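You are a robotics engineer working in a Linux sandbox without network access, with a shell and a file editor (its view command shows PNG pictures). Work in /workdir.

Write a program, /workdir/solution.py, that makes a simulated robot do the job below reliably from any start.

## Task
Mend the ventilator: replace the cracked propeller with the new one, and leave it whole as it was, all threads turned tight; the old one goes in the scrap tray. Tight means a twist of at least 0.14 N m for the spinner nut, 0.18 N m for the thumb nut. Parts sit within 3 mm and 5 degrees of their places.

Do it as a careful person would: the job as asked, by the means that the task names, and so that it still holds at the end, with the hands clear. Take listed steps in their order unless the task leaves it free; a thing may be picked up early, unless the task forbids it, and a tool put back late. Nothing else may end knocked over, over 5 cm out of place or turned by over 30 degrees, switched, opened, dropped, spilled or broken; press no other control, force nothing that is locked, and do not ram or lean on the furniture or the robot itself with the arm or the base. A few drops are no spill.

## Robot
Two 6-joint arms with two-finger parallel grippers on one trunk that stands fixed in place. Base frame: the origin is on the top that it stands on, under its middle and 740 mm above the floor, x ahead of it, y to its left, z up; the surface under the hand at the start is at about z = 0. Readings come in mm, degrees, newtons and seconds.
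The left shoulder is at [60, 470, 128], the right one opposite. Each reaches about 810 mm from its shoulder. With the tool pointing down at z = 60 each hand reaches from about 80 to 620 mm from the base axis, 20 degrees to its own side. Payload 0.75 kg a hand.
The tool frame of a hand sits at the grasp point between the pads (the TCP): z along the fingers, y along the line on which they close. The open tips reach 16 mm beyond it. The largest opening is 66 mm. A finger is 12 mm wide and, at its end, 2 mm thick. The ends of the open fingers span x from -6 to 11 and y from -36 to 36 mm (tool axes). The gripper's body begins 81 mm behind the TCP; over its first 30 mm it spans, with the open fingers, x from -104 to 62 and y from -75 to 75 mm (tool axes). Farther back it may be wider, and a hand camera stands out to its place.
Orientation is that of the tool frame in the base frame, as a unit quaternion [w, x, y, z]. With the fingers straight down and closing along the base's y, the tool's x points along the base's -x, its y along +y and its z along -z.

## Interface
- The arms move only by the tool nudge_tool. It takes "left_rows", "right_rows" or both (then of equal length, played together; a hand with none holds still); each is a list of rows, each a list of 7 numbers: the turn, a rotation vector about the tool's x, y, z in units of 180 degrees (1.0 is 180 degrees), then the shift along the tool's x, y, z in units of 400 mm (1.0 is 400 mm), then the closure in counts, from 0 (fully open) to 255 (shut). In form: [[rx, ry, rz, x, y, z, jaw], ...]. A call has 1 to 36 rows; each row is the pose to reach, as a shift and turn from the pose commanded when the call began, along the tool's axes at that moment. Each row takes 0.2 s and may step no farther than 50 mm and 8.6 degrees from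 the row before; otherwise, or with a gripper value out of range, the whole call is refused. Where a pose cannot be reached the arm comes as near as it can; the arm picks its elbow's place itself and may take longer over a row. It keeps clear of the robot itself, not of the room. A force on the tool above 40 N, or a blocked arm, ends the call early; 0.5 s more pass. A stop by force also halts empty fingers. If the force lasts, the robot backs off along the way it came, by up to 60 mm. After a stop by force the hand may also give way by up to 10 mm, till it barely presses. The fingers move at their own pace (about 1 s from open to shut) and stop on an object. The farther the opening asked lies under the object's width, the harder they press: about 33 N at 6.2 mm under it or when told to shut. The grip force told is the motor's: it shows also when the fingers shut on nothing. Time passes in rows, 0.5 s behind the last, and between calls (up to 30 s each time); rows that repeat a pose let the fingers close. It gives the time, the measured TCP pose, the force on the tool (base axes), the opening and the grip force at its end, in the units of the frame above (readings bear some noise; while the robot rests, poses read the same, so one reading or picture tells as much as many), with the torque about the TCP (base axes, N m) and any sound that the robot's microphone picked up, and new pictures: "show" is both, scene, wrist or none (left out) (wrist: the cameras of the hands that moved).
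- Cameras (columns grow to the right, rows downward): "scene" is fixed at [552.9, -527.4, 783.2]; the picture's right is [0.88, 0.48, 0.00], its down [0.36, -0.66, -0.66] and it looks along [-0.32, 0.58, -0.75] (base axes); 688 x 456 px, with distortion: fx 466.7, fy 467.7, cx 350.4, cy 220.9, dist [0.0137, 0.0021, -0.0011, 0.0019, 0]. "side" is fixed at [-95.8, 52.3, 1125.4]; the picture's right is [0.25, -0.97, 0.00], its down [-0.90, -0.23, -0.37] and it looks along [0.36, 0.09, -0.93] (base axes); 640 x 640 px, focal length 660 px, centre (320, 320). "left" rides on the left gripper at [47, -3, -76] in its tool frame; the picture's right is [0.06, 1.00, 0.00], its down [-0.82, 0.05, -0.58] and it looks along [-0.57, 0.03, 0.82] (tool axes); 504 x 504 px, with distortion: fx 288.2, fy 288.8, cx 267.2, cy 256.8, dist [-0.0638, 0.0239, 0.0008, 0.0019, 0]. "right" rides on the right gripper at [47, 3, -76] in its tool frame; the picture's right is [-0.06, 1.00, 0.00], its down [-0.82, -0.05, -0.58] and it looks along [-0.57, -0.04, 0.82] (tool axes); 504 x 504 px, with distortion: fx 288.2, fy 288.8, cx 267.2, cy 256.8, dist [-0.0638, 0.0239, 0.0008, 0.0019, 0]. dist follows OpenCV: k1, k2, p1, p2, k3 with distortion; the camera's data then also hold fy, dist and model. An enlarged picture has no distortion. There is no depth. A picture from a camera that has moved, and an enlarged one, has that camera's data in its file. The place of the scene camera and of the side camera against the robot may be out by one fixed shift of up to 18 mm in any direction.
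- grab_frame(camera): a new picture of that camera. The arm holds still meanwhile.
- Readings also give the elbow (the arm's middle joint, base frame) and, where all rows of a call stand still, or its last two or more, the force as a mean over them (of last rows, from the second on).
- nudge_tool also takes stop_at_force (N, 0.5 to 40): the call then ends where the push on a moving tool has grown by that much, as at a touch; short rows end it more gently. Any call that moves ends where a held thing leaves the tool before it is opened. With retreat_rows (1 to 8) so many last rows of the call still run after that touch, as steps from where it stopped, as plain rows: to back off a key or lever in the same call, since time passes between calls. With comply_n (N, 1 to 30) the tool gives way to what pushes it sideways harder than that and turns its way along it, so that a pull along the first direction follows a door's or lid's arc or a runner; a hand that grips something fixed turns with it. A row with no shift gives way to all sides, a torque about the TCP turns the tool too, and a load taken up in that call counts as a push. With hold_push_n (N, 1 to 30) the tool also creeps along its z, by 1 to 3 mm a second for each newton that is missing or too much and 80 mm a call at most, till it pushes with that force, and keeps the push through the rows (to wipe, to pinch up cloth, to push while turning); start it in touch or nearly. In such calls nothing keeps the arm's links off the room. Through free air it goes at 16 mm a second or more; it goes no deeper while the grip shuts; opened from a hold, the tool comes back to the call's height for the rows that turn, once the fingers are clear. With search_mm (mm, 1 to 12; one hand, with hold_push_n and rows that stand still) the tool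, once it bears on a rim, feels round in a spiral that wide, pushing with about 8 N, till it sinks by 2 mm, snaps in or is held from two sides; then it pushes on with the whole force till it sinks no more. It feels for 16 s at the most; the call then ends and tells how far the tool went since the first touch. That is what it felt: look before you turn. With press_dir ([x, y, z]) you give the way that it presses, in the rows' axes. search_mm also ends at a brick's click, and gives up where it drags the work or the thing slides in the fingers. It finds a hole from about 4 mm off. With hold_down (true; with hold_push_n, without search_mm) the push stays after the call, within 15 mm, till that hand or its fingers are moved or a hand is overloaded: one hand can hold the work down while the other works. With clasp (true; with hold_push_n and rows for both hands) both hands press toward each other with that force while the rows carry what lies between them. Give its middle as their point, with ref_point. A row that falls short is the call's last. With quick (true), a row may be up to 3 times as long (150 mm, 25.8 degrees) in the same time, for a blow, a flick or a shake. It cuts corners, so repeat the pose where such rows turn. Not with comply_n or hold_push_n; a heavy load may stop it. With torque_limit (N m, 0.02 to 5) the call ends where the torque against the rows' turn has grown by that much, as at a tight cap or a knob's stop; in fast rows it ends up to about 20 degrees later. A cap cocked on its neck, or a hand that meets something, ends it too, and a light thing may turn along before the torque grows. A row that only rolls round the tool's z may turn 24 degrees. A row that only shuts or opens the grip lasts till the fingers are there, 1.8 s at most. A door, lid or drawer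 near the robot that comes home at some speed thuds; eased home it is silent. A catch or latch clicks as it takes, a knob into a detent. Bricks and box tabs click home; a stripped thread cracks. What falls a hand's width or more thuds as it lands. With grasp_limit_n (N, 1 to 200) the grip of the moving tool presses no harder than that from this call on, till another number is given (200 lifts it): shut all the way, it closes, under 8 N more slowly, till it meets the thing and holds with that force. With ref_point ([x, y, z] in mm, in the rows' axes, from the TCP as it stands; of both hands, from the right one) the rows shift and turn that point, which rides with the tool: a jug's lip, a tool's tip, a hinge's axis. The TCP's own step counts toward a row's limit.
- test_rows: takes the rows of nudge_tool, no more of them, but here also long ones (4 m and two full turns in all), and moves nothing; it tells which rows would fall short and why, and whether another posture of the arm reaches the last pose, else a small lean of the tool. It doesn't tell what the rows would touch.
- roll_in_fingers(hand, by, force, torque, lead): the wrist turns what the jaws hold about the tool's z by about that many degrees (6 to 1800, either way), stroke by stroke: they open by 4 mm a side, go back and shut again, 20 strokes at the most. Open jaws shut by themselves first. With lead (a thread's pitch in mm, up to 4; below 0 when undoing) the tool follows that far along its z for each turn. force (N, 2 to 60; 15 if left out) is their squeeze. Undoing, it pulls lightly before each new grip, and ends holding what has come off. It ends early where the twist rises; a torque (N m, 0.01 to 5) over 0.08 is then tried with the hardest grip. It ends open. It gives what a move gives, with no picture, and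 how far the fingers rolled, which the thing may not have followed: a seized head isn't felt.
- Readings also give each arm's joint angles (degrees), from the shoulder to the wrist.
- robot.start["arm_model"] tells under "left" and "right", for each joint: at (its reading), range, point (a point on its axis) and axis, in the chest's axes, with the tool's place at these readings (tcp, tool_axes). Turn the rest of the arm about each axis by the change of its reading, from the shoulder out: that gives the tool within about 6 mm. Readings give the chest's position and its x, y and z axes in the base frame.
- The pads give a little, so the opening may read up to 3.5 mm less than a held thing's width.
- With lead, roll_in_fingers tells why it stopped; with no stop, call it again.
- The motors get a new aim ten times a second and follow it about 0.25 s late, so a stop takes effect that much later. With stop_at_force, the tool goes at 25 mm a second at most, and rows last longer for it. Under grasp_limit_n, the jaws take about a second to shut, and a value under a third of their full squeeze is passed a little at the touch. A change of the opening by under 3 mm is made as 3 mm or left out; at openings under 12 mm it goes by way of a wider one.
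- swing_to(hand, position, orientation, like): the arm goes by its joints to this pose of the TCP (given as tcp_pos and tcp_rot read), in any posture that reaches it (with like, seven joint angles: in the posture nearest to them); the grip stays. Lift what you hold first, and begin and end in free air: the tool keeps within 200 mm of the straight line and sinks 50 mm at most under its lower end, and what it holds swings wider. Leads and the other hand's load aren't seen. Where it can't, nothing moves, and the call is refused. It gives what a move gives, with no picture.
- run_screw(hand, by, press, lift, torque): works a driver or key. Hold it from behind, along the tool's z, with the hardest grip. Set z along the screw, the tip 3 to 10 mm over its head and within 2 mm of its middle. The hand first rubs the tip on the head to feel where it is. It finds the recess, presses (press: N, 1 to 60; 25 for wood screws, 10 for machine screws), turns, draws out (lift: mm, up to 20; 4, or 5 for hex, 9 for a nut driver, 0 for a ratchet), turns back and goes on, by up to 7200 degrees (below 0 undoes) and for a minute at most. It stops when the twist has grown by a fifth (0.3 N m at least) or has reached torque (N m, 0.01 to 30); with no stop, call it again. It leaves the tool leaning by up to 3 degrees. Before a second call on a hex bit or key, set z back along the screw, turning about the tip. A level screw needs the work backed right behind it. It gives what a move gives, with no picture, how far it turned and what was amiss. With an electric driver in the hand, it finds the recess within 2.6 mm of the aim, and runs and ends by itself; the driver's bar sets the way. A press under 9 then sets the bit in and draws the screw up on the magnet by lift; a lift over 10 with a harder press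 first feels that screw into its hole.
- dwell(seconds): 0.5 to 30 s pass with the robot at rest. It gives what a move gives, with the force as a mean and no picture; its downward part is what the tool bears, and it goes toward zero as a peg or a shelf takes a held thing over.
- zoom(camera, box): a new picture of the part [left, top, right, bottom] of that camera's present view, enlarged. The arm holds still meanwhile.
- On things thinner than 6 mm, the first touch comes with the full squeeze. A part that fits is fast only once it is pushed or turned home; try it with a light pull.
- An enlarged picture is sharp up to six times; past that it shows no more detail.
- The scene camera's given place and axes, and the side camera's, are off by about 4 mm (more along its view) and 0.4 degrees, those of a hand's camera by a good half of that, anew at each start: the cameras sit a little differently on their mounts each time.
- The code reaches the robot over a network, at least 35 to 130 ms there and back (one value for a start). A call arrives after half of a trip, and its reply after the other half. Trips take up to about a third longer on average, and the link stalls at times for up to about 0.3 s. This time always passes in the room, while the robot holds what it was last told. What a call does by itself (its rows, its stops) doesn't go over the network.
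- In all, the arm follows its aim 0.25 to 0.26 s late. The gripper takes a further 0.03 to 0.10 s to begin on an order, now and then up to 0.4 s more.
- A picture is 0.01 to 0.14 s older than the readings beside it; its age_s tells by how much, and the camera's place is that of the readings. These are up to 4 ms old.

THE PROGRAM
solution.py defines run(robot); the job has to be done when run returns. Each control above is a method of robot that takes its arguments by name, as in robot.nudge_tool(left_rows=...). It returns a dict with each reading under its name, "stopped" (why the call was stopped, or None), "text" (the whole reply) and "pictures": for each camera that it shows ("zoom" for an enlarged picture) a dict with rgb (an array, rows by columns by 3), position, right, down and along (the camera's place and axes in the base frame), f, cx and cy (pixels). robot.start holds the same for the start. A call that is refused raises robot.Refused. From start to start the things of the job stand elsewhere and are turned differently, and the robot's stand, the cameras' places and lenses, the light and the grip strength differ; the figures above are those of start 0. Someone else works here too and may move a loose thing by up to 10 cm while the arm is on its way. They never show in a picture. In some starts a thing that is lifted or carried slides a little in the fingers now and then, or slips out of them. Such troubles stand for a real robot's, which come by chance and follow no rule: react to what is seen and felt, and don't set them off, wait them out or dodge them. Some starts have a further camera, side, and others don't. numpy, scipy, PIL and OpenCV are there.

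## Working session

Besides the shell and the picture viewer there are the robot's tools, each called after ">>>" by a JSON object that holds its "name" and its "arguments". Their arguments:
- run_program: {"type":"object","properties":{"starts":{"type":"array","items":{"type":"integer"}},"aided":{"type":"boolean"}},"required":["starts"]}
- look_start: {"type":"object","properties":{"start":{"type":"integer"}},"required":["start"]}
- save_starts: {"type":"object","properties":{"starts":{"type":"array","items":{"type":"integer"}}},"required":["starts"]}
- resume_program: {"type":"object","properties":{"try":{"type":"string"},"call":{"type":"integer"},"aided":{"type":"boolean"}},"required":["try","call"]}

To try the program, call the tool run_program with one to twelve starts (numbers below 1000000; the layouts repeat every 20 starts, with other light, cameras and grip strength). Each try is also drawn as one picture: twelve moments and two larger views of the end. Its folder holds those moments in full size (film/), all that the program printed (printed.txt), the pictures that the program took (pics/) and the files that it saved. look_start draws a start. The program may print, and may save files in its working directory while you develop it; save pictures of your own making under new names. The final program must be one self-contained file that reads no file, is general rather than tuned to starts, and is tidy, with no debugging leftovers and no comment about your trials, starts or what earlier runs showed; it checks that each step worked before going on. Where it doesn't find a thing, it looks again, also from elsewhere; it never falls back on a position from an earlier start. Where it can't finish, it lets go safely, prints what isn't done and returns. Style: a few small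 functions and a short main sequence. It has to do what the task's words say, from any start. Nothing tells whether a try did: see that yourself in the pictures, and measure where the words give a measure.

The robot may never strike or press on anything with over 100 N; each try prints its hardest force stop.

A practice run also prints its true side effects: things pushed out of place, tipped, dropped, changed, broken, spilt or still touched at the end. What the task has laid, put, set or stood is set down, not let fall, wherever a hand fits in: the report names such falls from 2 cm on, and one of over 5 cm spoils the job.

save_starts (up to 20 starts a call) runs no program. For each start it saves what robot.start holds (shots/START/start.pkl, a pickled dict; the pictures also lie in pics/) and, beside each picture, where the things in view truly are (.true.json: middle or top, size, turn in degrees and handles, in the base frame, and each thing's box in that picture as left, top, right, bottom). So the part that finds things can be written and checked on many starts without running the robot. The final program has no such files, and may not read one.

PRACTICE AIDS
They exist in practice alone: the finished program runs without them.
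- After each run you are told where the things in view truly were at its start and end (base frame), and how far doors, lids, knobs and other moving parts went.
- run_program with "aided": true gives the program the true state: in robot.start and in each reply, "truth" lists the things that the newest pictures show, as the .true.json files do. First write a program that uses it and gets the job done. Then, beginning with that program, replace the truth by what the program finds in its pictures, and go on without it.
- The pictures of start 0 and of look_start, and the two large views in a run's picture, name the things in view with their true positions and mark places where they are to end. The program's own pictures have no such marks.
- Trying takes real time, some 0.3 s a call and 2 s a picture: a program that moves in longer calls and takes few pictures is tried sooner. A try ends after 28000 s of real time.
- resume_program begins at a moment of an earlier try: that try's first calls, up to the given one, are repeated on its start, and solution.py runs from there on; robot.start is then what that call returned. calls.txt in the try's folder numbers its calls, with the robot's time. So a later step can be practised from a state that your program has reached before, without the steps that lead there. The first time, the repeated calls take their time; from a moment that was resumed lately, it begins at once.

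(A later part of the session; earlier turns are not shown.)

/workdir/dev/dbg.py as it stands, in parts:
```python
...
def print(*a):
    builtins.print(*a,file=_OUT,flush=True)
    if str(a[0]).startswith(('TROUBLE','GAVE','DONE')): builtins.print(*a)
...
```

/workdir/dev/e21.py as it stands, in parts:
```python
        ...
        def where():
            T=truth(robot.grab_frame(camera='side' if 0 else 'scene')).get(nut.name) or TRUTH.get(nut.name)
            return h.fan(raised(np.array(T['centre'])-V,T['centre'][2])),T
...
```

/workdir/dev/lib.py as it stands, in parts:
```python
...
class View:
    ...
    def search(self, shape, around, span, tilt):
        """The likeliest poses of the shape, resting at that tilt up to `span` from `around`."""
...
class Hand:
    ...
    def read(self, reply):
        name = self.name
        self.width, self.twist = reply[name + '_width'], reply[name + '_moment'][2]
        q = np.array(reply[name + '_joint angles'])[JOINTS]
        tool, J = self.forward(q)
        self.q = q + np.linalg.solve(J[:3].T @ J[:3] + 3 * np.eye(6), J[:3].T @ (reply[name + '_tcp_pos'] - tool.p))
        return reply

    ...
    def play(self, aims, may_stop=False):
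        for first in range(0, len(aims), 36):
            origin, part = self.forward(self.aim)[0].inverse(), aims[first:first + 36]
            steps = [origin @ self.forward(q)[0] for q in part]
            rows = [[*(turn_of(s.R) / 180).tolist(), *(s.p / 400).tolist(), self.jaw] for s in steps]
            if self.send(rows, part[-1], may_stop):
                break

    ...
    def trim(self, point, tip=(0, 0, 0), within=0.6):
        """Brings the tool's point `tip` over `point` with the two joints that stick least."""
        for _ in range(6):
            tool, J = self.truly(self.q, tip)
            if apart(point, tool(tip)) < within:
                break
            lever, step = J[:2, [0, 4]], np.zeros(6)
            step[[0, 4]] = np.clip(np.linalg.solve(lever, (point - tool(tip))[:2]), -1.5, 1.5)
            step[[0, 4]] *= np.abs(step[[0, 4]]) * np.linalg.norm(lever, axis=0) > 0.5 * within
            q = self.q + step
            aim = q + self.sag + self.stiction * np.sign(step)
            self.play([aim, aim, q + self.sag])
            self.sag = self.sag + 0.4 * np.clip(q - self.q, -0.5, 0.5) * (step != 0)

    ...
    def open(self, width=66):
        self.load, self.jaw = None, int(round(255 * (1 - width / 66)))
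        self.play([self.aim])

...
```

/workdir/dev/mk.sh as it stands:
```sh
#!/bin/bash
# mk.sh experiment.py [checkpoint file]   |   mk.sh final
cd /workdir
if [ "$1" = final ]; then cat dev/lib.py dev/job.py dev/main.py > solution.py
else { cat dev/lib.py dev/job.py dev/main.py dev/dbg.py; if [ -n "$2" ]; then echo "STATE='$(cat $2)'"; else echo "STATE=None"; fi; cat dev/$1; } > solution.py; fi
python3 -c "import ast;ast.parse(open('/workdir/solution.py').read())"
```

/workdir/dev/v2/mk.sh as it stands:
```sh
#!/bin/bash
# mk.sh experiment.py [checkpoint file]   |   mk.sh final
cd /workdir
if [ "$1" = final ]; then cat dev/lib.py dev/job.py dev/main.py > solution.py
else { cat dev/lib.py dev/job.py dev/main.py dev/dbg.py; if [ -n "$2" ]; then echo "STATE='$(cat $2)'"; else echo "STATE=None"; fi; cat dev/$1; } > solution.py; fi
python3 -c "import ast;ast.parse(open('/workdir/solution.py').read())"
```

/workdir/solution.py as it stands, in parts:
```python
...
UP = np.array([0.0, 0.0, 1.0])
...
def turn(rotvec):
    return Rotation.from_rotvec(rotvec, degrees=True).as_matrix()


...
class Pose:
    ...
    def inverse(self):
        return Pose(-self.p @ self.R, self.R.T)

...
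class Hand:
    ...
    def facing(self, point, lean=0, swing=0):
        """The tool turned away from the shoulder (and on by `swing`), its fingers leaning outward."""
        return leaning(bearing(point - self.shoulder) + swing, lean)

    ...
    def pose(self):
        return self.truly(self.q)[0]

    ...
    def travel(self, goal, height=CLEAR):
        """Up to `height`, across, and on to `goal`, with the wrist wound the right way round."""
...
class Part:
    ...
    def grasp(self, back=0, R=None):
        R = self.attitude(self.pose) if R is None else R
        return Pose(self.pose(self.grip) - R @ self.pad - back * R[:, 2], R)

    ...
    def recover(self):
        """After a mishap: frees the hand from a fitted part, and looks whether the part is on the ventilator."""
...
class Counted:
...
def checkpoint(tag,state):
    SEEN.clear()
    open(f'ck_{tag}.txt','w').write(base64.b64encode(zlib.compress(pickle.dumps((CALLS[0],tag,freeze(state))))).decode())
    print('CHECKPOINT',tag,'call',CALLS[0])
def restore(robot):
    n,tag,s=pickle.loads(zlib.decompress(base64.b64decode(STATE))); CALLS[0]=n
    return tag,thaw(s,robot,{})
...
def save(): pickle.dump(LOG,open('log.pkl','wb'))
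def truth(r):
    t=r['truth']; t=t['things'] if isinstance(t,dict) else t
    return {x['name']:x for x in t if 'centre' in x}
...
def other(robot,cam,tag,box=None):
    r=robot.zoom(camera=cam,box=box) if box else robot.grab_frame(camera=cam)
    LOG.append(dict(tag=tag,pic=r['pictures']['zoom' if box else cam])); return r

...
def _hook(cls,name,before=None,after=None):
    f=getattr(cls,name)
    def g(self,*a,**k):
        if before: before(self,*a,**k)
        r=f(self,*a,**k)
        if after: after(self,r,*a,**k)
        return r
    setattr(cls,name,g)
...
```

```bash
cd /workdir && python3 - <<'E'
import glob,re,numpy as np
for f in sorted(glob.glob('runs/041_*/dbg.txt')):
    T=open(f).read().split('\n')
    for i,l in enumerate(T):
        m=re.search(r'trim c(\d+) miss \[(.*?)\]',l)
        if m:
            v=np.array(m[2].split(),float)
            if abs(v[2])>2.9:
                print(f)
                for k in T[i-3:i+2]: print('   ',k[:170])
E
grep -n -B12 -A14 "TIGHTEN.*False" runs/041_start6/dbg.txt | cut -c1-200
```

```text
runs/041_start1/dbg.txt
      HOLD #38 spinner nut moved [-0.13 -0.03  0.16] tilt 0.4 at [426.96 104.11 105.85] truth [421.0, 100.0] foot 106.0 tilt 0
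      l move t=461.0 c259 to [426.11 105.16 108.34] miss [-0.16  0.44  1.53] rot [ 0.1  -0.17 -0.01] F [-5.   6.7 -2.9] w 28.9 
      l move t=462.6 c260 to [426.11 105.16 108.34] miss [ 0.79  0.33 -1.47] rot [ 0.03  0.07 -0.03] F [ 2.1 -1.5  0. ] w 28.9 
      l trim c266 miss [ 0.08 -0.05 -4.45]
      l move t=472.9 c268 to [426.11 105.16  93.84] miss [ 0.2  -0.31  3.95] rot [-0.09 -0.18  0.05] F [ 6.4 -5.7  7.2] w 28.9 PRESS
runs/041_start1/dbg.txt
      l trim c281 miss [ 0.19  0.53 -1.93]
      l close spinner nut w 30.5 g 33.3 held [ 0.49  0.35 18.46]
      l roll 329 t=503.0 q6 -164.2 a-q -0.80 Mz 0.01 p [425.71 105.2   93.28] F [ 3.7 -4.1  0.8] w 30.5 
      l trim c288 miss [-0.63  0.69 -2.96]
      l close spinner nut w 28.6 g 32.8 held [ 1.05  0.5  17.53]
runs/041_start1/dbg.txt
      l trim c401 miss [-0.09 -0.84  0.19]
      l close thumb nut w 25.7 g 33.4 held [-0.75  0.29 21.35]
      l roll 329 t=704.2 q6 -162.2 a-q -2.80 Mz 0.04 p [319.81 103.58 114.56] F [-1.   1.5 -3.2] w 25.1 
      l trim c407 miss [ 0.66 -0.51  3.4 ]
      l close thumb nut w 25.7 g 33.1 held [-0.81  0.26 24.49]
runs/041_start113/dbg.txt
      r move t=412.8 c238 to [325.43  -2.36 132.66] miss [ 1.3  -0.76  4.76] rot [ 0.28 -0.17 -0.16] F [ -5.6 -10.8  -5.2] w 35.2 
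      r move t=414.4 c239 to [325.43  -2.36 132.66] miss [-0.92  0.4  -2.01] rot [-0.28  0.18  0.1 ] F [-4.  -8.4 -3.7] w 35.2 
      r move t=416.0 c240 to [325.43  -2.36 132.66] miss [-0.32  0.82 -3.81] rot [-0.15  0.09  0.07] F [-1.3 -1.4 -2.1] w 35.2 
      r trim c242 miss [-0.26 -0.23 -4.78]
      r move t=421.6 c244 to [325.43  -2.36 118.16] miss [-0.22 -0.06 -5.08] rot [-0.5   0.41 -0.02] F [ 7.7 13.8  0.8] w 35.2 PRESS
runs/041_start113/dbg.txt
      l close spinner nut w 30.8 g 33.0 held [-0.58  0.18 21.55]
       >> stopped in row 34 (left hand): the torque grew by the amount asked; the commanded pose is now the measured one
      l roll 330 t=556.6 q6 -136.6 a-q 0.00 Mz -0.21 p [309.04  -8.55  92.45] F [-1.6  1.5 -0.4] w 30.8 stopped in row 34 (left hand): the torque grew by the amount asked; th
      l trim c327 miss [ -0.34   3.   -13.65]
    TROUBLE the fingers closed to 36.0 mm, not on the spinner nut
runs/041_start113/dbg.txt
      HOLD #51 louvre panel moved [ 0.27  0.32 -6.29] tilt 0.3 at [314.16  -0.3  121.22] truth [313.0, 8.0] foot 121.0 tilt 0
      l move t=635.0 c372 to [301.45  -8.85 152.85] miss [ 4.9   5.4  -2.63] rot [ 0.45  0.84 -0.06] F [-3.9  9.2 -6.6] w 13.2 
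      l move t=636.5 c373 to [301.45  -8.85 152.85] miss [ 1.36 -0.34  0.26] rot [-0.36  0.08 -0.16] F [ 4.9 -9.1  1.5] w 13.2 
      l trim c375 miss [ 0.35  0.1  -3.43]
      l move t=642.2 c377 to [301.45  -8.85 138.35] miss [-0.43  1.08 -7.14] rot [ 0.51  0.4  -0.14] F [  5.9 -11.2  -2.6] w 13.2 PRESS
runs/041_start119/dbg.txt
      HOLD #31 new propeller moved [-0.04 -0.08 -0.05] tilt 1.2 at [269.94  -3.71  93.96] truth [270.0, -1.0] foot 92.0 tilt 1
      r move t=394.3 c222 to [270.24   1.34 127.11] miss [ 0.4   0.72 -7.48] rot [-0.64  0.47  0.18] F [4.1 8.1 0.8] w 36.7 
      r move t=395.9 c223 to [270.24   1.34 127.11] miss [-0.28 -0.85 -1.4 ] rot [-0.41  0.14  0.27] F [-1.3 -2.6 -2.7] w 36.7 
      r trim c228 miss [-0.09  0.01  5.38]
      r move t=405.5 c230 to [270.24   1.34 112.61] miss [ 0.69  0.74 -0.12] rot [-0.11 -0.09 -0.2 ] F [4.2 9.8 1. ] w 36.7 PRESS
runs/041_start6/dbg.txt
      INSPECT cracked propeller [ 0.11 -0.16 -0.13] tilt 0.2 hits 128 0.66
      r move t=313.1 c172 to [282.92  90.71  76.96] miss [1.25 1.56 4.07] rot [ 0.08 -0.03  0.04] F [1.9 4.5 2.5] w 52.9 
      r move t=314.7 c173 to [282.92  90.71  76.96] miss [ 1.14  0.97 -0.37] rot [ 0.16 -0.15 -0.39] F [1.4 3.4 0.4] w 52.9 
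      r trim c175 miss [ 0.06 -0.16 -3.12]
      r close cracked propeller w 37.0 g 33.5 held [12.44 -0.31 33.69]
runs/041_start6/dbg.txt
      r move t=375.6 c213 to [283.12  91.2  126.44] miss [ -0.31   0.02 -12.64] rot [-1.03  0.66 -0.  ] F [-0.6 -0.9 -3.7] w 35.3 
      r move t=377.5 c214 to [283.12  91.2  126.44] miss [-0.69  0.25 -6.26] rot [-0.47  0.45  0.04] F [3.1 8.1 0.2] w 35.3 
      r move t=379.1 c215 to [283.12  91.2  126.44] miss [ 0.59 -1.25 -5.65] rot [-0.6  -0.04  0.05] F [ 5.5 11.2  3.3] w 35.3 
      r trim c221 miss [ 0.08 -0.28 -7.27]
      r move t=389.5 c223 to [283.12  91.2  111.94] miss [-0.39  0.45  0.02] rot [0.25 0.15 0.02] F [1.7 3.9 1.6] w 35.3 PRESS
runs/041_start6/dbg.txt
      l close thumb nut w 25.8 g 32.9 held [ 1.28  0.55 22.  ]
       >> stopped in row 34 (left hand): the torque grew by the amount asked; the commanded pose is now the measured one
      l roll 330 t=740.5 q6 -145.2 a-q 0.00 Mz -0.11 p [164.28 102.87 112.25] F [ 1.5 -3.6  0.1] w 25.2 stopped in row 34 (left hand): the torque grew by the amount asked; th
      l trim c430 miss [-0.35  1.05 -4.31]
      l close thumb nut w 25.2 g 33.3 held [-0.49 -0.36 16.82]
runs/041_start8/dbg.txt
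      l move t=599.2 c337 to [427.36  63.94 146.31] miss [ 3.6   2.92 -5.37] rot [ 0.31  0.64 -0.14] F [11.8 -9.9  6.5] w 13.3 
      l move t=600.8 c338 to [427.36  63.94 146.31] miss [-0.61  0.02 -3.56] rot [ 0.44  0.61 -0.3 ] F [-2.4  1.6 -3.6] w 13.3 
      l move t=602.3 c339 to [427.36  63.94 146.31] miss [ 0.19  0.   -3.89] rot [0.13 0.18 0.04] F [ 7.8 -9.2  0.6] w 13.3 
      l trim c339 miss [ 0.07  0.1  -3.91]
      l move t=605.6 c341 to [427.36  63.94 131.81] miss [ 0.1  -0.42 -0.3 ] rot [ 0.11 -0.23 -0.08] F [ 11.6 -12.4   1.9] w 13.3 PRESS
338-  l roll 3 t=751.8 q6 -6.1 a-q -1.40 Mz 0.11 p [165.  103.4 106.8] F [ 1.8 -5.2  2.7] w 25.2 
339-  l roll 3 t=752.5 q6 -9.3 a-q -1.20 Mz 0.17 p [165.1 103.4 106.8] F [ 1.  -4.   4.7] w 25.2 
340-  l roll 3 t=753.3 q6 -12.1 a-q -1.40 Mz 0.14 p [165.1 103.4 106.8] F [ 0.3 -5.   5. ] w 25.2 
341-  l roll 3 t=754.0 q6 -15.1 a-q -1.40 Mz 0.14 p [165.2  103.37 106.79] F [ 1.  -4.4  6.1] w 25.2 
342-  l roll 3 t=754.8 q6 -18.1 a-q -1.40 Mz 0.16 p [165.32 103.39 106.79] F [ 0.3 -3.9  5.1] w 25.2 
343-  l roll 3 t=755.5 q6 -21.0 a-q -1.50 Mz 0.2 p [165.32 103.42 106.79] F [ 1.1 -3.1  5.8] w 25.2 
344-  l roll 3 t=756.3 q6 -23.9 a-q -1.60 Mz 0.17 p [165.42 103.39 106.78] F [ 0.7 -4.5  5. ] w 25.2 
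345-  l roll 3 t=757.1 q6 -27.0 a-q -1.50 Mz 0.23 p [165.41 103.41 106.81] F [ 1.7 -3.3  3.2] w 25.2 
346-  l roll 3 t=757.8 q6 -29.7 a-q -1.80 Mz 0.24 p [165.41 103.31 107.  ] F [ 1.1 -2.4  3.6] w 25.2 
347-  l roll 3 t=758.6 q6 -32.8 a-q -1.70 Mz 0.25 p [165.5  103.31 107.01] F [ 1.9 -2.5  3.5] w 25.2 
348-  l roll 3 t=759.3 q6 -35.9 a-q -1.60 Mz 0.25 p [165.51 103.28 106.99] F [ 2.6 -5.5  6.7] w 25.2 
349-  l roll 3 t=760.1 q6 -38.6 a-q -1.90 Mz 0.26 p [165.61 103.28 107.  ] F [ 2.8 -6.5  6.9] w 25.2 
350:  TIGHTEN thumb nut False idle 0.04 turns -0.1
351-  l move t=765.7 c447 to [165.2  102.08 111.  ] miss [ 0.52  2.7  -2.13] rot [ 0.04  0.19 -0.85] F [ 0.7 -1.6 -1. ] w 35.3 
352-  l move t=767.3 c448 to [165.2  102.08 111.  ] miss [-0.35  0.82 -0.43] rot [ 0.15  0.02 -0.72] F [ 0.2 -0.7  0.3] w 35.3 
353-  l trim c448 miss [-0.35  0.82 -0.43]
354-  l trim c448 miss [-0.35  0.82 -0.43]
355-  l close thumb nut w 26.3 g 33.1 held [ 1.3   0.17 20.55]
356-   >> stopped in row 2 (left hand): the torque grew by the amount asked; the commanded pose is now the measured one
357-  l roll 328 t=769.2 q6 161.6 a-q 0.00 Mz -0.26 p [165.54 103.03 110.57] F [ 0.5 -1.6  0.7] w 26.6 stopped in row 2 (left hand): the torque grew by the amount asked; the commanded pose is now the 
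358-  l roll 3 t=770.0 q6 161.4 a-q -2.80 Mz 0.23 p [165.54 102.82 110.47] F [ 0.2 -1.5  5. ] w 26.3 
359-  l roll 3 t=770.7 q6 158.2 a-q -2.60 Mz 0.23 p [165.65 103.01 110.55] F [ 0.4  0.1 -0.1] w 26.3 
360-  l roll 3 t=771.5 q6 154.9 a-q -2.30 Mz 0.17 p [165.65 103.01 110.55] F [ 0.2 -2.1  1.4] w 26.3 
361-  l roll 3 t=772.2 q6 151.8 a-q -2.20 Mz 0.1 p [165.64 102.69 110.46] F [0.8 0.6 2.5] w 26.0 
362-  l roll 3 t=773.0 q6 148.3 a-q -1.70 Mz 0.07 p [165.84 102.92 110.56] F [0.4 2.  0. ] w 25.8 
363-  l roll 3 t=773.8 q6 145.6 a-q -2.00 Mz 0.08 p [165.86 102.91 110.57] F [ 0.7  1.5 -0.4] w 25.5 
364-  l roll 3 t=774.6 q6 142.9 a-q -2.30 Mz 0.19 p [165.94 102.92 110.56] F [-0.3  0.3  0.7] w 25.2 
```

```bash
cd /workdir && python3 - <<'E'
import glob,re,numpy as np
for f in sorted(glob.glob('runs/041_*/dbg.txt')):
    T=open(f).read().split('\n'); print(f); seq=[]
    for i,l in enumerate(T):
        m=re.search(r'roll (\S+) t=\S+ q6 (\S+) a-q (\S+) Mz (\S+).* w (\S+)',l)
        if m and (m[1]=='3' or 'stopped' in l): seq.append(f"{'S' if 'stopped' in l else ''}{m[4]}({m[5]})")
        if 'TIGHTEN' in l: print('  ',' '.join(seq),l); seq=[]
        if 'fit #' in l and 'truth' in l and ('SPINNER' in l or 'THUMB' in l): last=l[l.index('truth'):]
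        if 'INSPECT' in l and 'nut' in l: print('     ',l.strip(),last)
E
ls dev; cat runs/041_start4/printed.txt | head
```

```text
runs/041_start1/dbg.txt
   S-0.25(28.9) 0.31(28.9) 0.27(28.9)   TIGHTEN spinner nut True idle 0.04 turns 0.02
      INSPECT spinner nut [-0.02 -0.04  0.3 ] tilt 0.0 hits 61 0.95 truth [420.0, 100.0] foot 70.0 tilt 0 yaw -68.0
   S-0.13(25.1) 0.17(25.1) 0.18(25.1) 0.23(25.1) 0.28(25.1) 0.3(25.1) 0.31(25.1) 0.43(25.1)   TIGHTEN thumb nut True idle 0.04 turns -0.14
      INSPECT thumb nut [0.04 0.07 0.44] tilt 0.0 hits 80 0.91 truth [313.0, 100.0] foot 90.0 tilt 0 yaw -108.0
runs/041_start113/dbg.txt
      INSPECT spinner nut [-0.01  0.11 -0.4 ] tilt 0.0 hits 60 0.91 truth [320.0, 0.0] foot 70.0 tilt 0 yaw -61.0
   S-0.21(30.8) S-0.26(29.0) 0.33(29.0) 0.27(29.0)   TIGHTEN spinner nut True idle 0.05 turns -0.04
      INSPECT spinner nut [-0.    0.1  -0.36] tilt 0.0 hits 56 0.88 truth [320.0, 0.0] foot 70.0 tilt 0 yaw -73.0
   S-0.16(25.2) 0.18(26.2) 0.19(26.2) 0.22(26.2) 0.07(26.0) 0.03(25.8) 0.08(25.5) 0.22(25.2) 0.23(25.2) 0.33(25.2) 0.39(25.2)   TIGHTEN thumb nut True idle 0.0 turns -0.11
      INSPECT thumb nut [0.   0.1  0.03] tilt 0.0 hits 90 0.98 truth [213.0, 0.0] foot 90.0 tilt 0 yaw -96.0
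runs/041_start119/dbg.txt
   S-0.19(29.0) 0.21(29.0) 0.21(29.0) 0.26(29.0) 0.27(29.0)   TIGHTEN spinner nut True idle 0.02 turns 0.03
      INSPECT spinner nut [-0.03 -0.01 -0.54] tilt 0.0 hits 55 0.86 truth [270.0, 0.0] foot 70.0 tilt 0 yaw -67.0
   S-0.15(25.2) 0.15(25.4) 0.16(25.2) 0.2(25.2) 0.23(25.2) 0.26(25.2) 0.35(25.2) 0.4(25.4)   TIGHTEN thumb nut True idle 0.02 turns -0.11
      INSPECT thumb nut [ 0.   -0.05 -0.06] tilt 0.0 hits 86 0.92 truth [163.0, 0.0] foot 90.0 tilt 0 yaw -93.0
runs/041_start4/dbg.txt
   S-0.18(29.0) 0.24(29.0) 0.29(29.0)   TIGHTEN spinner nut True idle 0.02 turns 0.02
      INSPECT spinner nut [-0.03 -0.03 -0.67] tilt 0.0 hits 57 0.89 truth [220.0, 50.0] foot 70.0 tilt 0 yaw -26.0
   S-0.13(25.2) 0.11(25.5) 0.16(25.2) 0.15(25.2) 0.19(25.2) 0.24(25.2) 0.23(25.2) 0.29(25.2) 0.29(25.2) 0.34(25.2)   TIGHTEN thumb nut True idle 0.02 turns -0.14
      INSPECT thumb nut [-0.01 -0.08  0.54] tilt 0.0 hits 87 0.94 truth [113.0, 50.0] foot 90.0 tilt 0 yaw -75.0
runs/041_start6/dbg.txt
   S-0.16(30.5) 0.15(30.5) 0.21(30.5) 0.24(30.5) 0.28(30.5) 0.22(30.5) 0.01(30.0) 0.2(29.7) 0.19(29.4) 0.31(29.1) 0.24(29.1)   TIGHTEN spinner nut True idle 0.04 turns 0.02
      INSPECT spinner nut [-0.    0.02  0.07] tilt 0.0 hits 59 0.95 truth [270.0, 100.0] foot 70.0 tilt 0 yaw -50.0
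   S-0.11(25.2) 0.11(25.2) 0.17(25.2) 0.14(25.2) 0.14(25.2) 0.16(25.2) 0.2(25.2) 0.17(25.2) 0.23(25.2) 0.24(25.2) 0.25(25.2) 0.25(25.2) 0.26(25.2)   TIGHTEN thumb nut False idle 0.04 turns -0.1
   S-0.26(26.6) 0.23(26.3) 0.23(26.3) 0.17(26.3) 0.1(26.0) 0.07(25.8) 0.08(25.5) 0.19(25.2) 0.4(25.2) 0.53(25.5)   TIGHTEN thumb nut True idle 0.04 turns -0.1
      INSPECT thumb nut [ 0.03 -0.12  0.68] tilt 0.0 hits 89 0.96 truth [163.0, 100.0] foot 90.0 tilt 0 yaw -114.0
runs/041_start8/dbg.txt
   S-0.2(29.1) 0.2(30.3) 0.23(30.3) 0.25(30.3) 0.28(30.3) 0.34(30.3)   TIGHTEN spinner nut True idle 0.05 turns -0.0
      INSPECT spinner nut [-0.02  0.02 -0.39] tilt 0.0 hits 64 0.97 truth [420.0, 50.0] foot 70.0 tilt 0 yaw -87.0
   S-0.17(25.2) 0.2(25.2) 0.26(25.2) 0.28(25.2) 0.35(25.2) 0.39(25.2)   TIGHTEN thumb nut True idle 0.045 turns -0.12
      INSPECT thumb nut [ 0.01 -0.03  0.6 ] tilt 0.0 hits 88 1.00 truth [313.0, 50.0] foot 90.0 tilt 0 yaw -92.0
ba.py
base0.py
base1.py
cal1.py
cal2.py
cal3.py
cal4.py
dbg.py
e1.py
e10.py
e11.py
e12.py
e13.py
e14.py
e15.py
e16.py
e17.py
e18.py
e19.py
e2.py
e20.py
e21.py
e3.py
e4.py
e5.py
e6.py
e7.py
e8.py
e9.py
g.sh
job.py
lib.py
lib_old.py
main.py
mk.sh
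off.py
servo1.py
sheet.py
stats.py
trk0.py
v1
v2
vis0.py
DONE 763.1
```

```bash
cd /workdir && grep -H -i "slipped\|left the tool" runs/*/printed.txt runs/*/dbg.txt 2>/dev/null | cut -c1-150; ls -d runs/0[2-4]* | sed 's/_start.*//' | uniq -c | tr '\n' ' '
```

```text
runs/023_start4/printed.txt:TROUBLE the left arm was stopped: stopped in row 14 (left hand): the held thing left the tool; the commanded pose is now t
runs/029_start12/printed.txt:TROUBLE the new propeller slipped out of the fingers
runs/029_start3/printed.txt:TROUBLE the new propeller slipped out of the fingers
runs/030_start113/printed.txt:Trouble: the thumb nut slipped out of the fingers
runs/030_start117/printed.txt:Trouble: the thumb nut slipped out of the fingers
runs/030_start119/printed.txt:Trouble: the louvre panel slipped out of the fingers
runs/033_start113/printed.txt:635.7 [254.7, 177.9, 89.1] 0.0 stopped in row 1 (left hand): the held thing left the tool; the commanded pose is now the
runs/041_start113/printed.txt:TROUBLE the new propeller slipped out of the fingers
runs/029_start12/dbg.txt:   >> stopped in row 7 (right hand): the held thing left the tool; the commanded pose is now the measured one
runs/029_start12/dbg.txt:TROUBLE the new propeller slipped out of the fingers
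runs/029_start3/dbg.txt:   >> stopped in row 6 (right hand): the held thing left the tool; the commanded pose is now the measured one
runs/029_start3/dbg.txt:TROUBLE the new propeller slipped out of the fingers
runs/041_start113/dbg.txt:   >> stopped in row 7 (right hand): the held thing left the tool; the commanded pose is now the measured one
runs/041_start113/dbg.txt:TROUBLE the new propeller slipped out of the fingers
      1 runs/020       1 runs/021       1 runs/022       4 runs/023       4 runs/024       4 runs/025       1 runs/026       1 runs/027       1 runs/028      12 runs/029      12 runs/030       3 runs/031       1 runs/032       1 runs/033       1 runs/035       1 runs/036       1 runs/037       1 runs/038       1 runs/039       1 runs/040       6 runs/041 
```

```bash
cd /workdir && python3 - <<'E'
import re
s=open('dev/lib.py').read()
old='''            q = self.q + step
            aim = q + self.sag + self.stiction * np.sign(step)
            self.play([aim, aim, q + self.sag])
'''
new='''            q = self.q + step
            rest = np.where(step, q + self.sag, self.aim)
            self.play([rest + self.stiction * np.sign(step)] * 2 + [rest])
'''
assert old in s
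open('dev/lib.py','w').write(s.replace(old,new))
E
grep -h "HOLD" runs/0[2-4]*/dbg.txt | python3 -c "
import sys,re,numpy as np
for l in sys.stdin:
    m=re.search(r'HOLD #(\d+) (\w+).* moved \[(.*?)\] tilt (\S+)',l)
    if m:
        v=np.array(m[3].split(),float)
        if np.linalg.norm(v)>3.5: print(l.strip()[:150])
"
```

```text
HOLD #18 louvre panel moved [ 7.44 -0.34 -1.45] tilt 0.5 at [-42.89 203.02  33.13] truth [-48.0, 204.0] foot 31.0 tilt 0
HOLD #32 new propeller moved [-4.21  5.69  2.94] tilt 3.4 at [163.19 -63.06  30.77] truth [190.0, -73.0] foot 28.0 tilt 2
HOLD #40 new propeller moved [-0.25 -0.38 -4.38] tilt 1.3 at [420.67 105.19  79.11] truth [421.0, 99.0] foot 76.0 tilt 1
HOLD #52 louvre panel moved [ 0.19  0.06 -3.76] tilt 0.3 at [420.13 107.82 121.47] truth [409.0, 107.0] foot 120.0 tilt 0
HOLD #50 louvre panel moved [ 0.43  0.05 -8.8 ] tilt 0.7 at [364.43 102.7  115.64] truth [360.0, 104.0] foot 114.0 tilt 0
HOLD #18 louvre panel moved [ 4.56  0.   -1.01] tilt 1.2 at [-45.12 204.16  34.29] truth [-51.0, 205.0] foot 29.0 tilt 1
HOLD #43 louvre panel moved [ 0.07  0.11 -4.99] tilt 0.5 at [312.78  -4.37 119.8 ] truth [312.0, 5.0] foot 119.0 tilt 0
HOLD #37 new propeller moved [ 0.13  0.72 -6.48] tilt 0.5 at [324.62  -5.73  84.7 ] truth [320.0, 0.0] foot 83.0 tilt 1
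HOLD #51 louvre panel moved [ 0.27  0.32 -6.29] tilt 0.3 at [314.16  -0.3  121.22] truth [313.0, 8.0] foot 121.0 tilt 0
HOLD #18 louvre panel moved [ 4.26  0.13 -0.31] tilt 0.5 at [-45.49 202.72  35.55] truth [-51.0, 203.0] foot 33.0 tilt 1
```

```bash
cd /workdir && cat > dev/e22.py <<'E'
import os
def run(robot):
    robot=Counted(robot); rng=np.random.default_rng(SEED)
    try:
        first,job=restore(robot)
        nut=job.thumb if first=='7' else job.spinner; h=job.left
        def state(tag):
            r=other(robot,'scene',tag); T=truth(r); t=T.get(nut.name); V=T['propeller']['centre']
            print('STATE',tag,None if not t else (np.array(t['centre'])-[V[0],V[1],0],t['tilt'],t['yaw']),'t',r['clock'])
        def tries(step):
            for k in range(7):
                try:
                    if k: nut.recover()
                    step(); return True
                except (Trouble,robot.Refused) as e:
                    print('TROUBLE',e); checkpoint(f'{first}_{CALLS[0]}t',job); state('trouble')
            print('GAVE UP'); return False
        for k in range(DROPS):
            if not tries(nut.fetch): return
            print('FETCHED',k,h.reply['clock'],h.held.p,h.held.R[2])
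            spot=h.fan((rng.uniform(-130,10),rng.uniform(150,260),0))
            h.travel(Pose(spot+rng.uniform(55,80)*UP,h.facing(spot,-rng.uniform(10,35))@turn(rng.uniform(-150,150)*UP)),100)
            h.open(); robot.dwell(seconds=3); nut.pose=Pose(spot); state(f'dropped {k}')
            checkpoint(f'{first}_d{k}',job)
        if tries(nut.install): job.rest(h); print('DONE',h.reply['clock'])
    finally: save()
_hook(Nut,'turn_over',before=lambda n:print('  TURN_OVER tilt',round(n.hand.pose.tilt),'top',n.hand.pose.R@n.hand.held.R[:,2]))
_hook(Part,'take',before=lambda n:print('  TAKE',n.name,n.hand.fan.inverse()(n.pose(n.grip)),'top',n.pose.R[:,2],'tool z',n.grasp().R[:,2],'y',n.grasp().R[:,1]))
E
cat > dev/drop.sh <<'E'
#!/bin/bash
# drop.sh checkpoint seed drops
cd /workdir; dev/mk.sh e22.py $1; echo "SEED=$2; DROPS=$3" >> solution.py
python3 -c "
import pickle,zlib,base64
print(pickle.loads(zlib.decompress(base64.b64decode(open('$1').read())))[:2])"
E
chmod +x dev/drop.sh; dev/drop.sh runs/041_start4/ck_7.txt 1 6
```

```text
(343, '7')
```

>>> {"name": "resume_program", "arguments": {"try": "041_start4", "call": 343, "aided": true}}

```text
start 4: the program crashed; ended at 651 s after 25 calls; force stops 0; side effects: none; picture: runs/042_start4/film.png
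truly, at the start (base frame, mm): propeller middle [121.0, -186.0, 16.0], turned -105.0 degrees; louvre panel middle [207.0, 50.0, 105.0], turned -90.0 degrees; spinner nut middle [220.0, 50.0, 83.0], turned -90.0 degrees; thumb nut middle [113.0, 50.0, 100.0], turned -90.0 degrees; cracked propeller middle [221.0, 50.0, 54.0], turned -90.0 degrees; scrap tray top [320.0, -200.0, 4.0], turned -90.0 degrees; scrap tray middle [320.0, -200.0, 15.0], turned -90.0 degrees; fan leaflet middle [456.0, 418.0, 133.0], turned -106.0 degrees
truly, at the end (base frame, mm): propeller middle [221.0, 49.0, 54.0], turned -110.0 degrees; louvre panel middle [207.0, 51.0, 105.0], turned -90.0 degrees; spinner nut middle [220.0, 50.0, 83.0], turned -26.0 degrees; thumb nut middle [181.0, 340.0, 10.0], turned 20.0 degrees; cracked propeller middle [321.0, -200.0, 20.0], turned -117.0 degrees; scrap tray top [320.0, -200.0, 4.0], turned -90.0 degrees; scrap tray middle [320.0, -200.0, 15.0], turned -90.0 degrees; fan leaflet middle [456.0, 418.0, 133.0], turned -106.0 degrees
Traceback (most recent call last):
  File "solution.py", line 1133, in run
    h.open(); robot.dwell(seconds=3); nut.pose=Pose(spot); state(f'dropped {k}')
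                                                           ~~~~~^^^^^^^^^^^^^^^^
  File "solution.py", line 1119, in state
    print('STATE',tag,None if not t else (np.array(t['centre'])-[V[0],V[1],0],t['tilt'],t['yaw']),'t',r['clock'])
                                                                                                      ~^^^^^^^^^
KeyError: 'clock'
```

```bash
cd /workdir && sed -i "s/,'t',r\['clock'\])/,'t',h.reply['clock'])/" dev/e22.py && dev/drop.sh runs/041_start4/ck_7.txt 1 6
```

```text
(343, '7')
```

>>> {"name": "resume_program", "arguments": {"try": "041_start4", "call": 343, "aided": true}}

```text
start 4: the program ran to its end; ended at 816 s after 126 calls; force stops 2, the hardest at 47 N; side effects: none; picture: runs/043_start4/film.png
truly, at the start (base frame, mm): propeller middle [121.0, -186.0, 16.0], turned -105.0 degrees; louvre panel middle [207.0, 50.0, 105.0], turned -90.0 degrees; spinner nut middle [220.0, 50.0, 83.0], turned -90.0 degrees; thumb nut middle [113.0, 50.0, 100.0], turned -90.0 degrees; cracked propeller middle [221.0, 50.0, 54.0], turned -90.0 degrees; scrap tray top [320.0, -200.0, 4.0], turned -90.0 degrees; scrap tray middle [320.0, -200.0, 15.0], turned -90.0 degrees; fan leaflet middle [456.0, 418.0, 133.0], turned -106.0 degrees
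truly, at the end (base frame, mm): propeller middle [221.0, 49.0, 54.0], turned -110.0 degrees; louvre panel middle [208.0, 49.0, 105.0], turned -90.0 degrees; spinner nut middle [220.0, 50.0, 83.0], turned -26.0 degrees; thumb nut middle [94.0, 340.0, 12.0], turned 55.0 degrees; cracked propeller middle [321.0, -200.0, 20.0], turned -117.0 degrees; scrap tray top [320.0, -200.0, 4.0], turned -90.0 degrees; scrap tray middle [320.0, -200.0, 15.0], turned -90.0 degrees
TROUBLE the left arm was stopped in row 5 (left hand): the force on the tool passed its limit at 47 N (the readings are from after the stop); the commanded pose is now the measured one
TROUBLE the left arm cannot reach [154. -96. 160.]
TROUBLE the left arm cannot reach [183. -53.  91.]
TROUBLE the left arm cannot reach [162. -69.  91.]
TROUBLE the left arm was stopped in row 6 (left hand): the force on the tool passed its limit at 41 N (the readings are from after the stop); the commanded pose is now the measured one
TROUBLE the left arm cannot reach [155. -82.  91.]
TROUBLE the left arm cannot reach [180. -81.  52.]
GAVE UP
```

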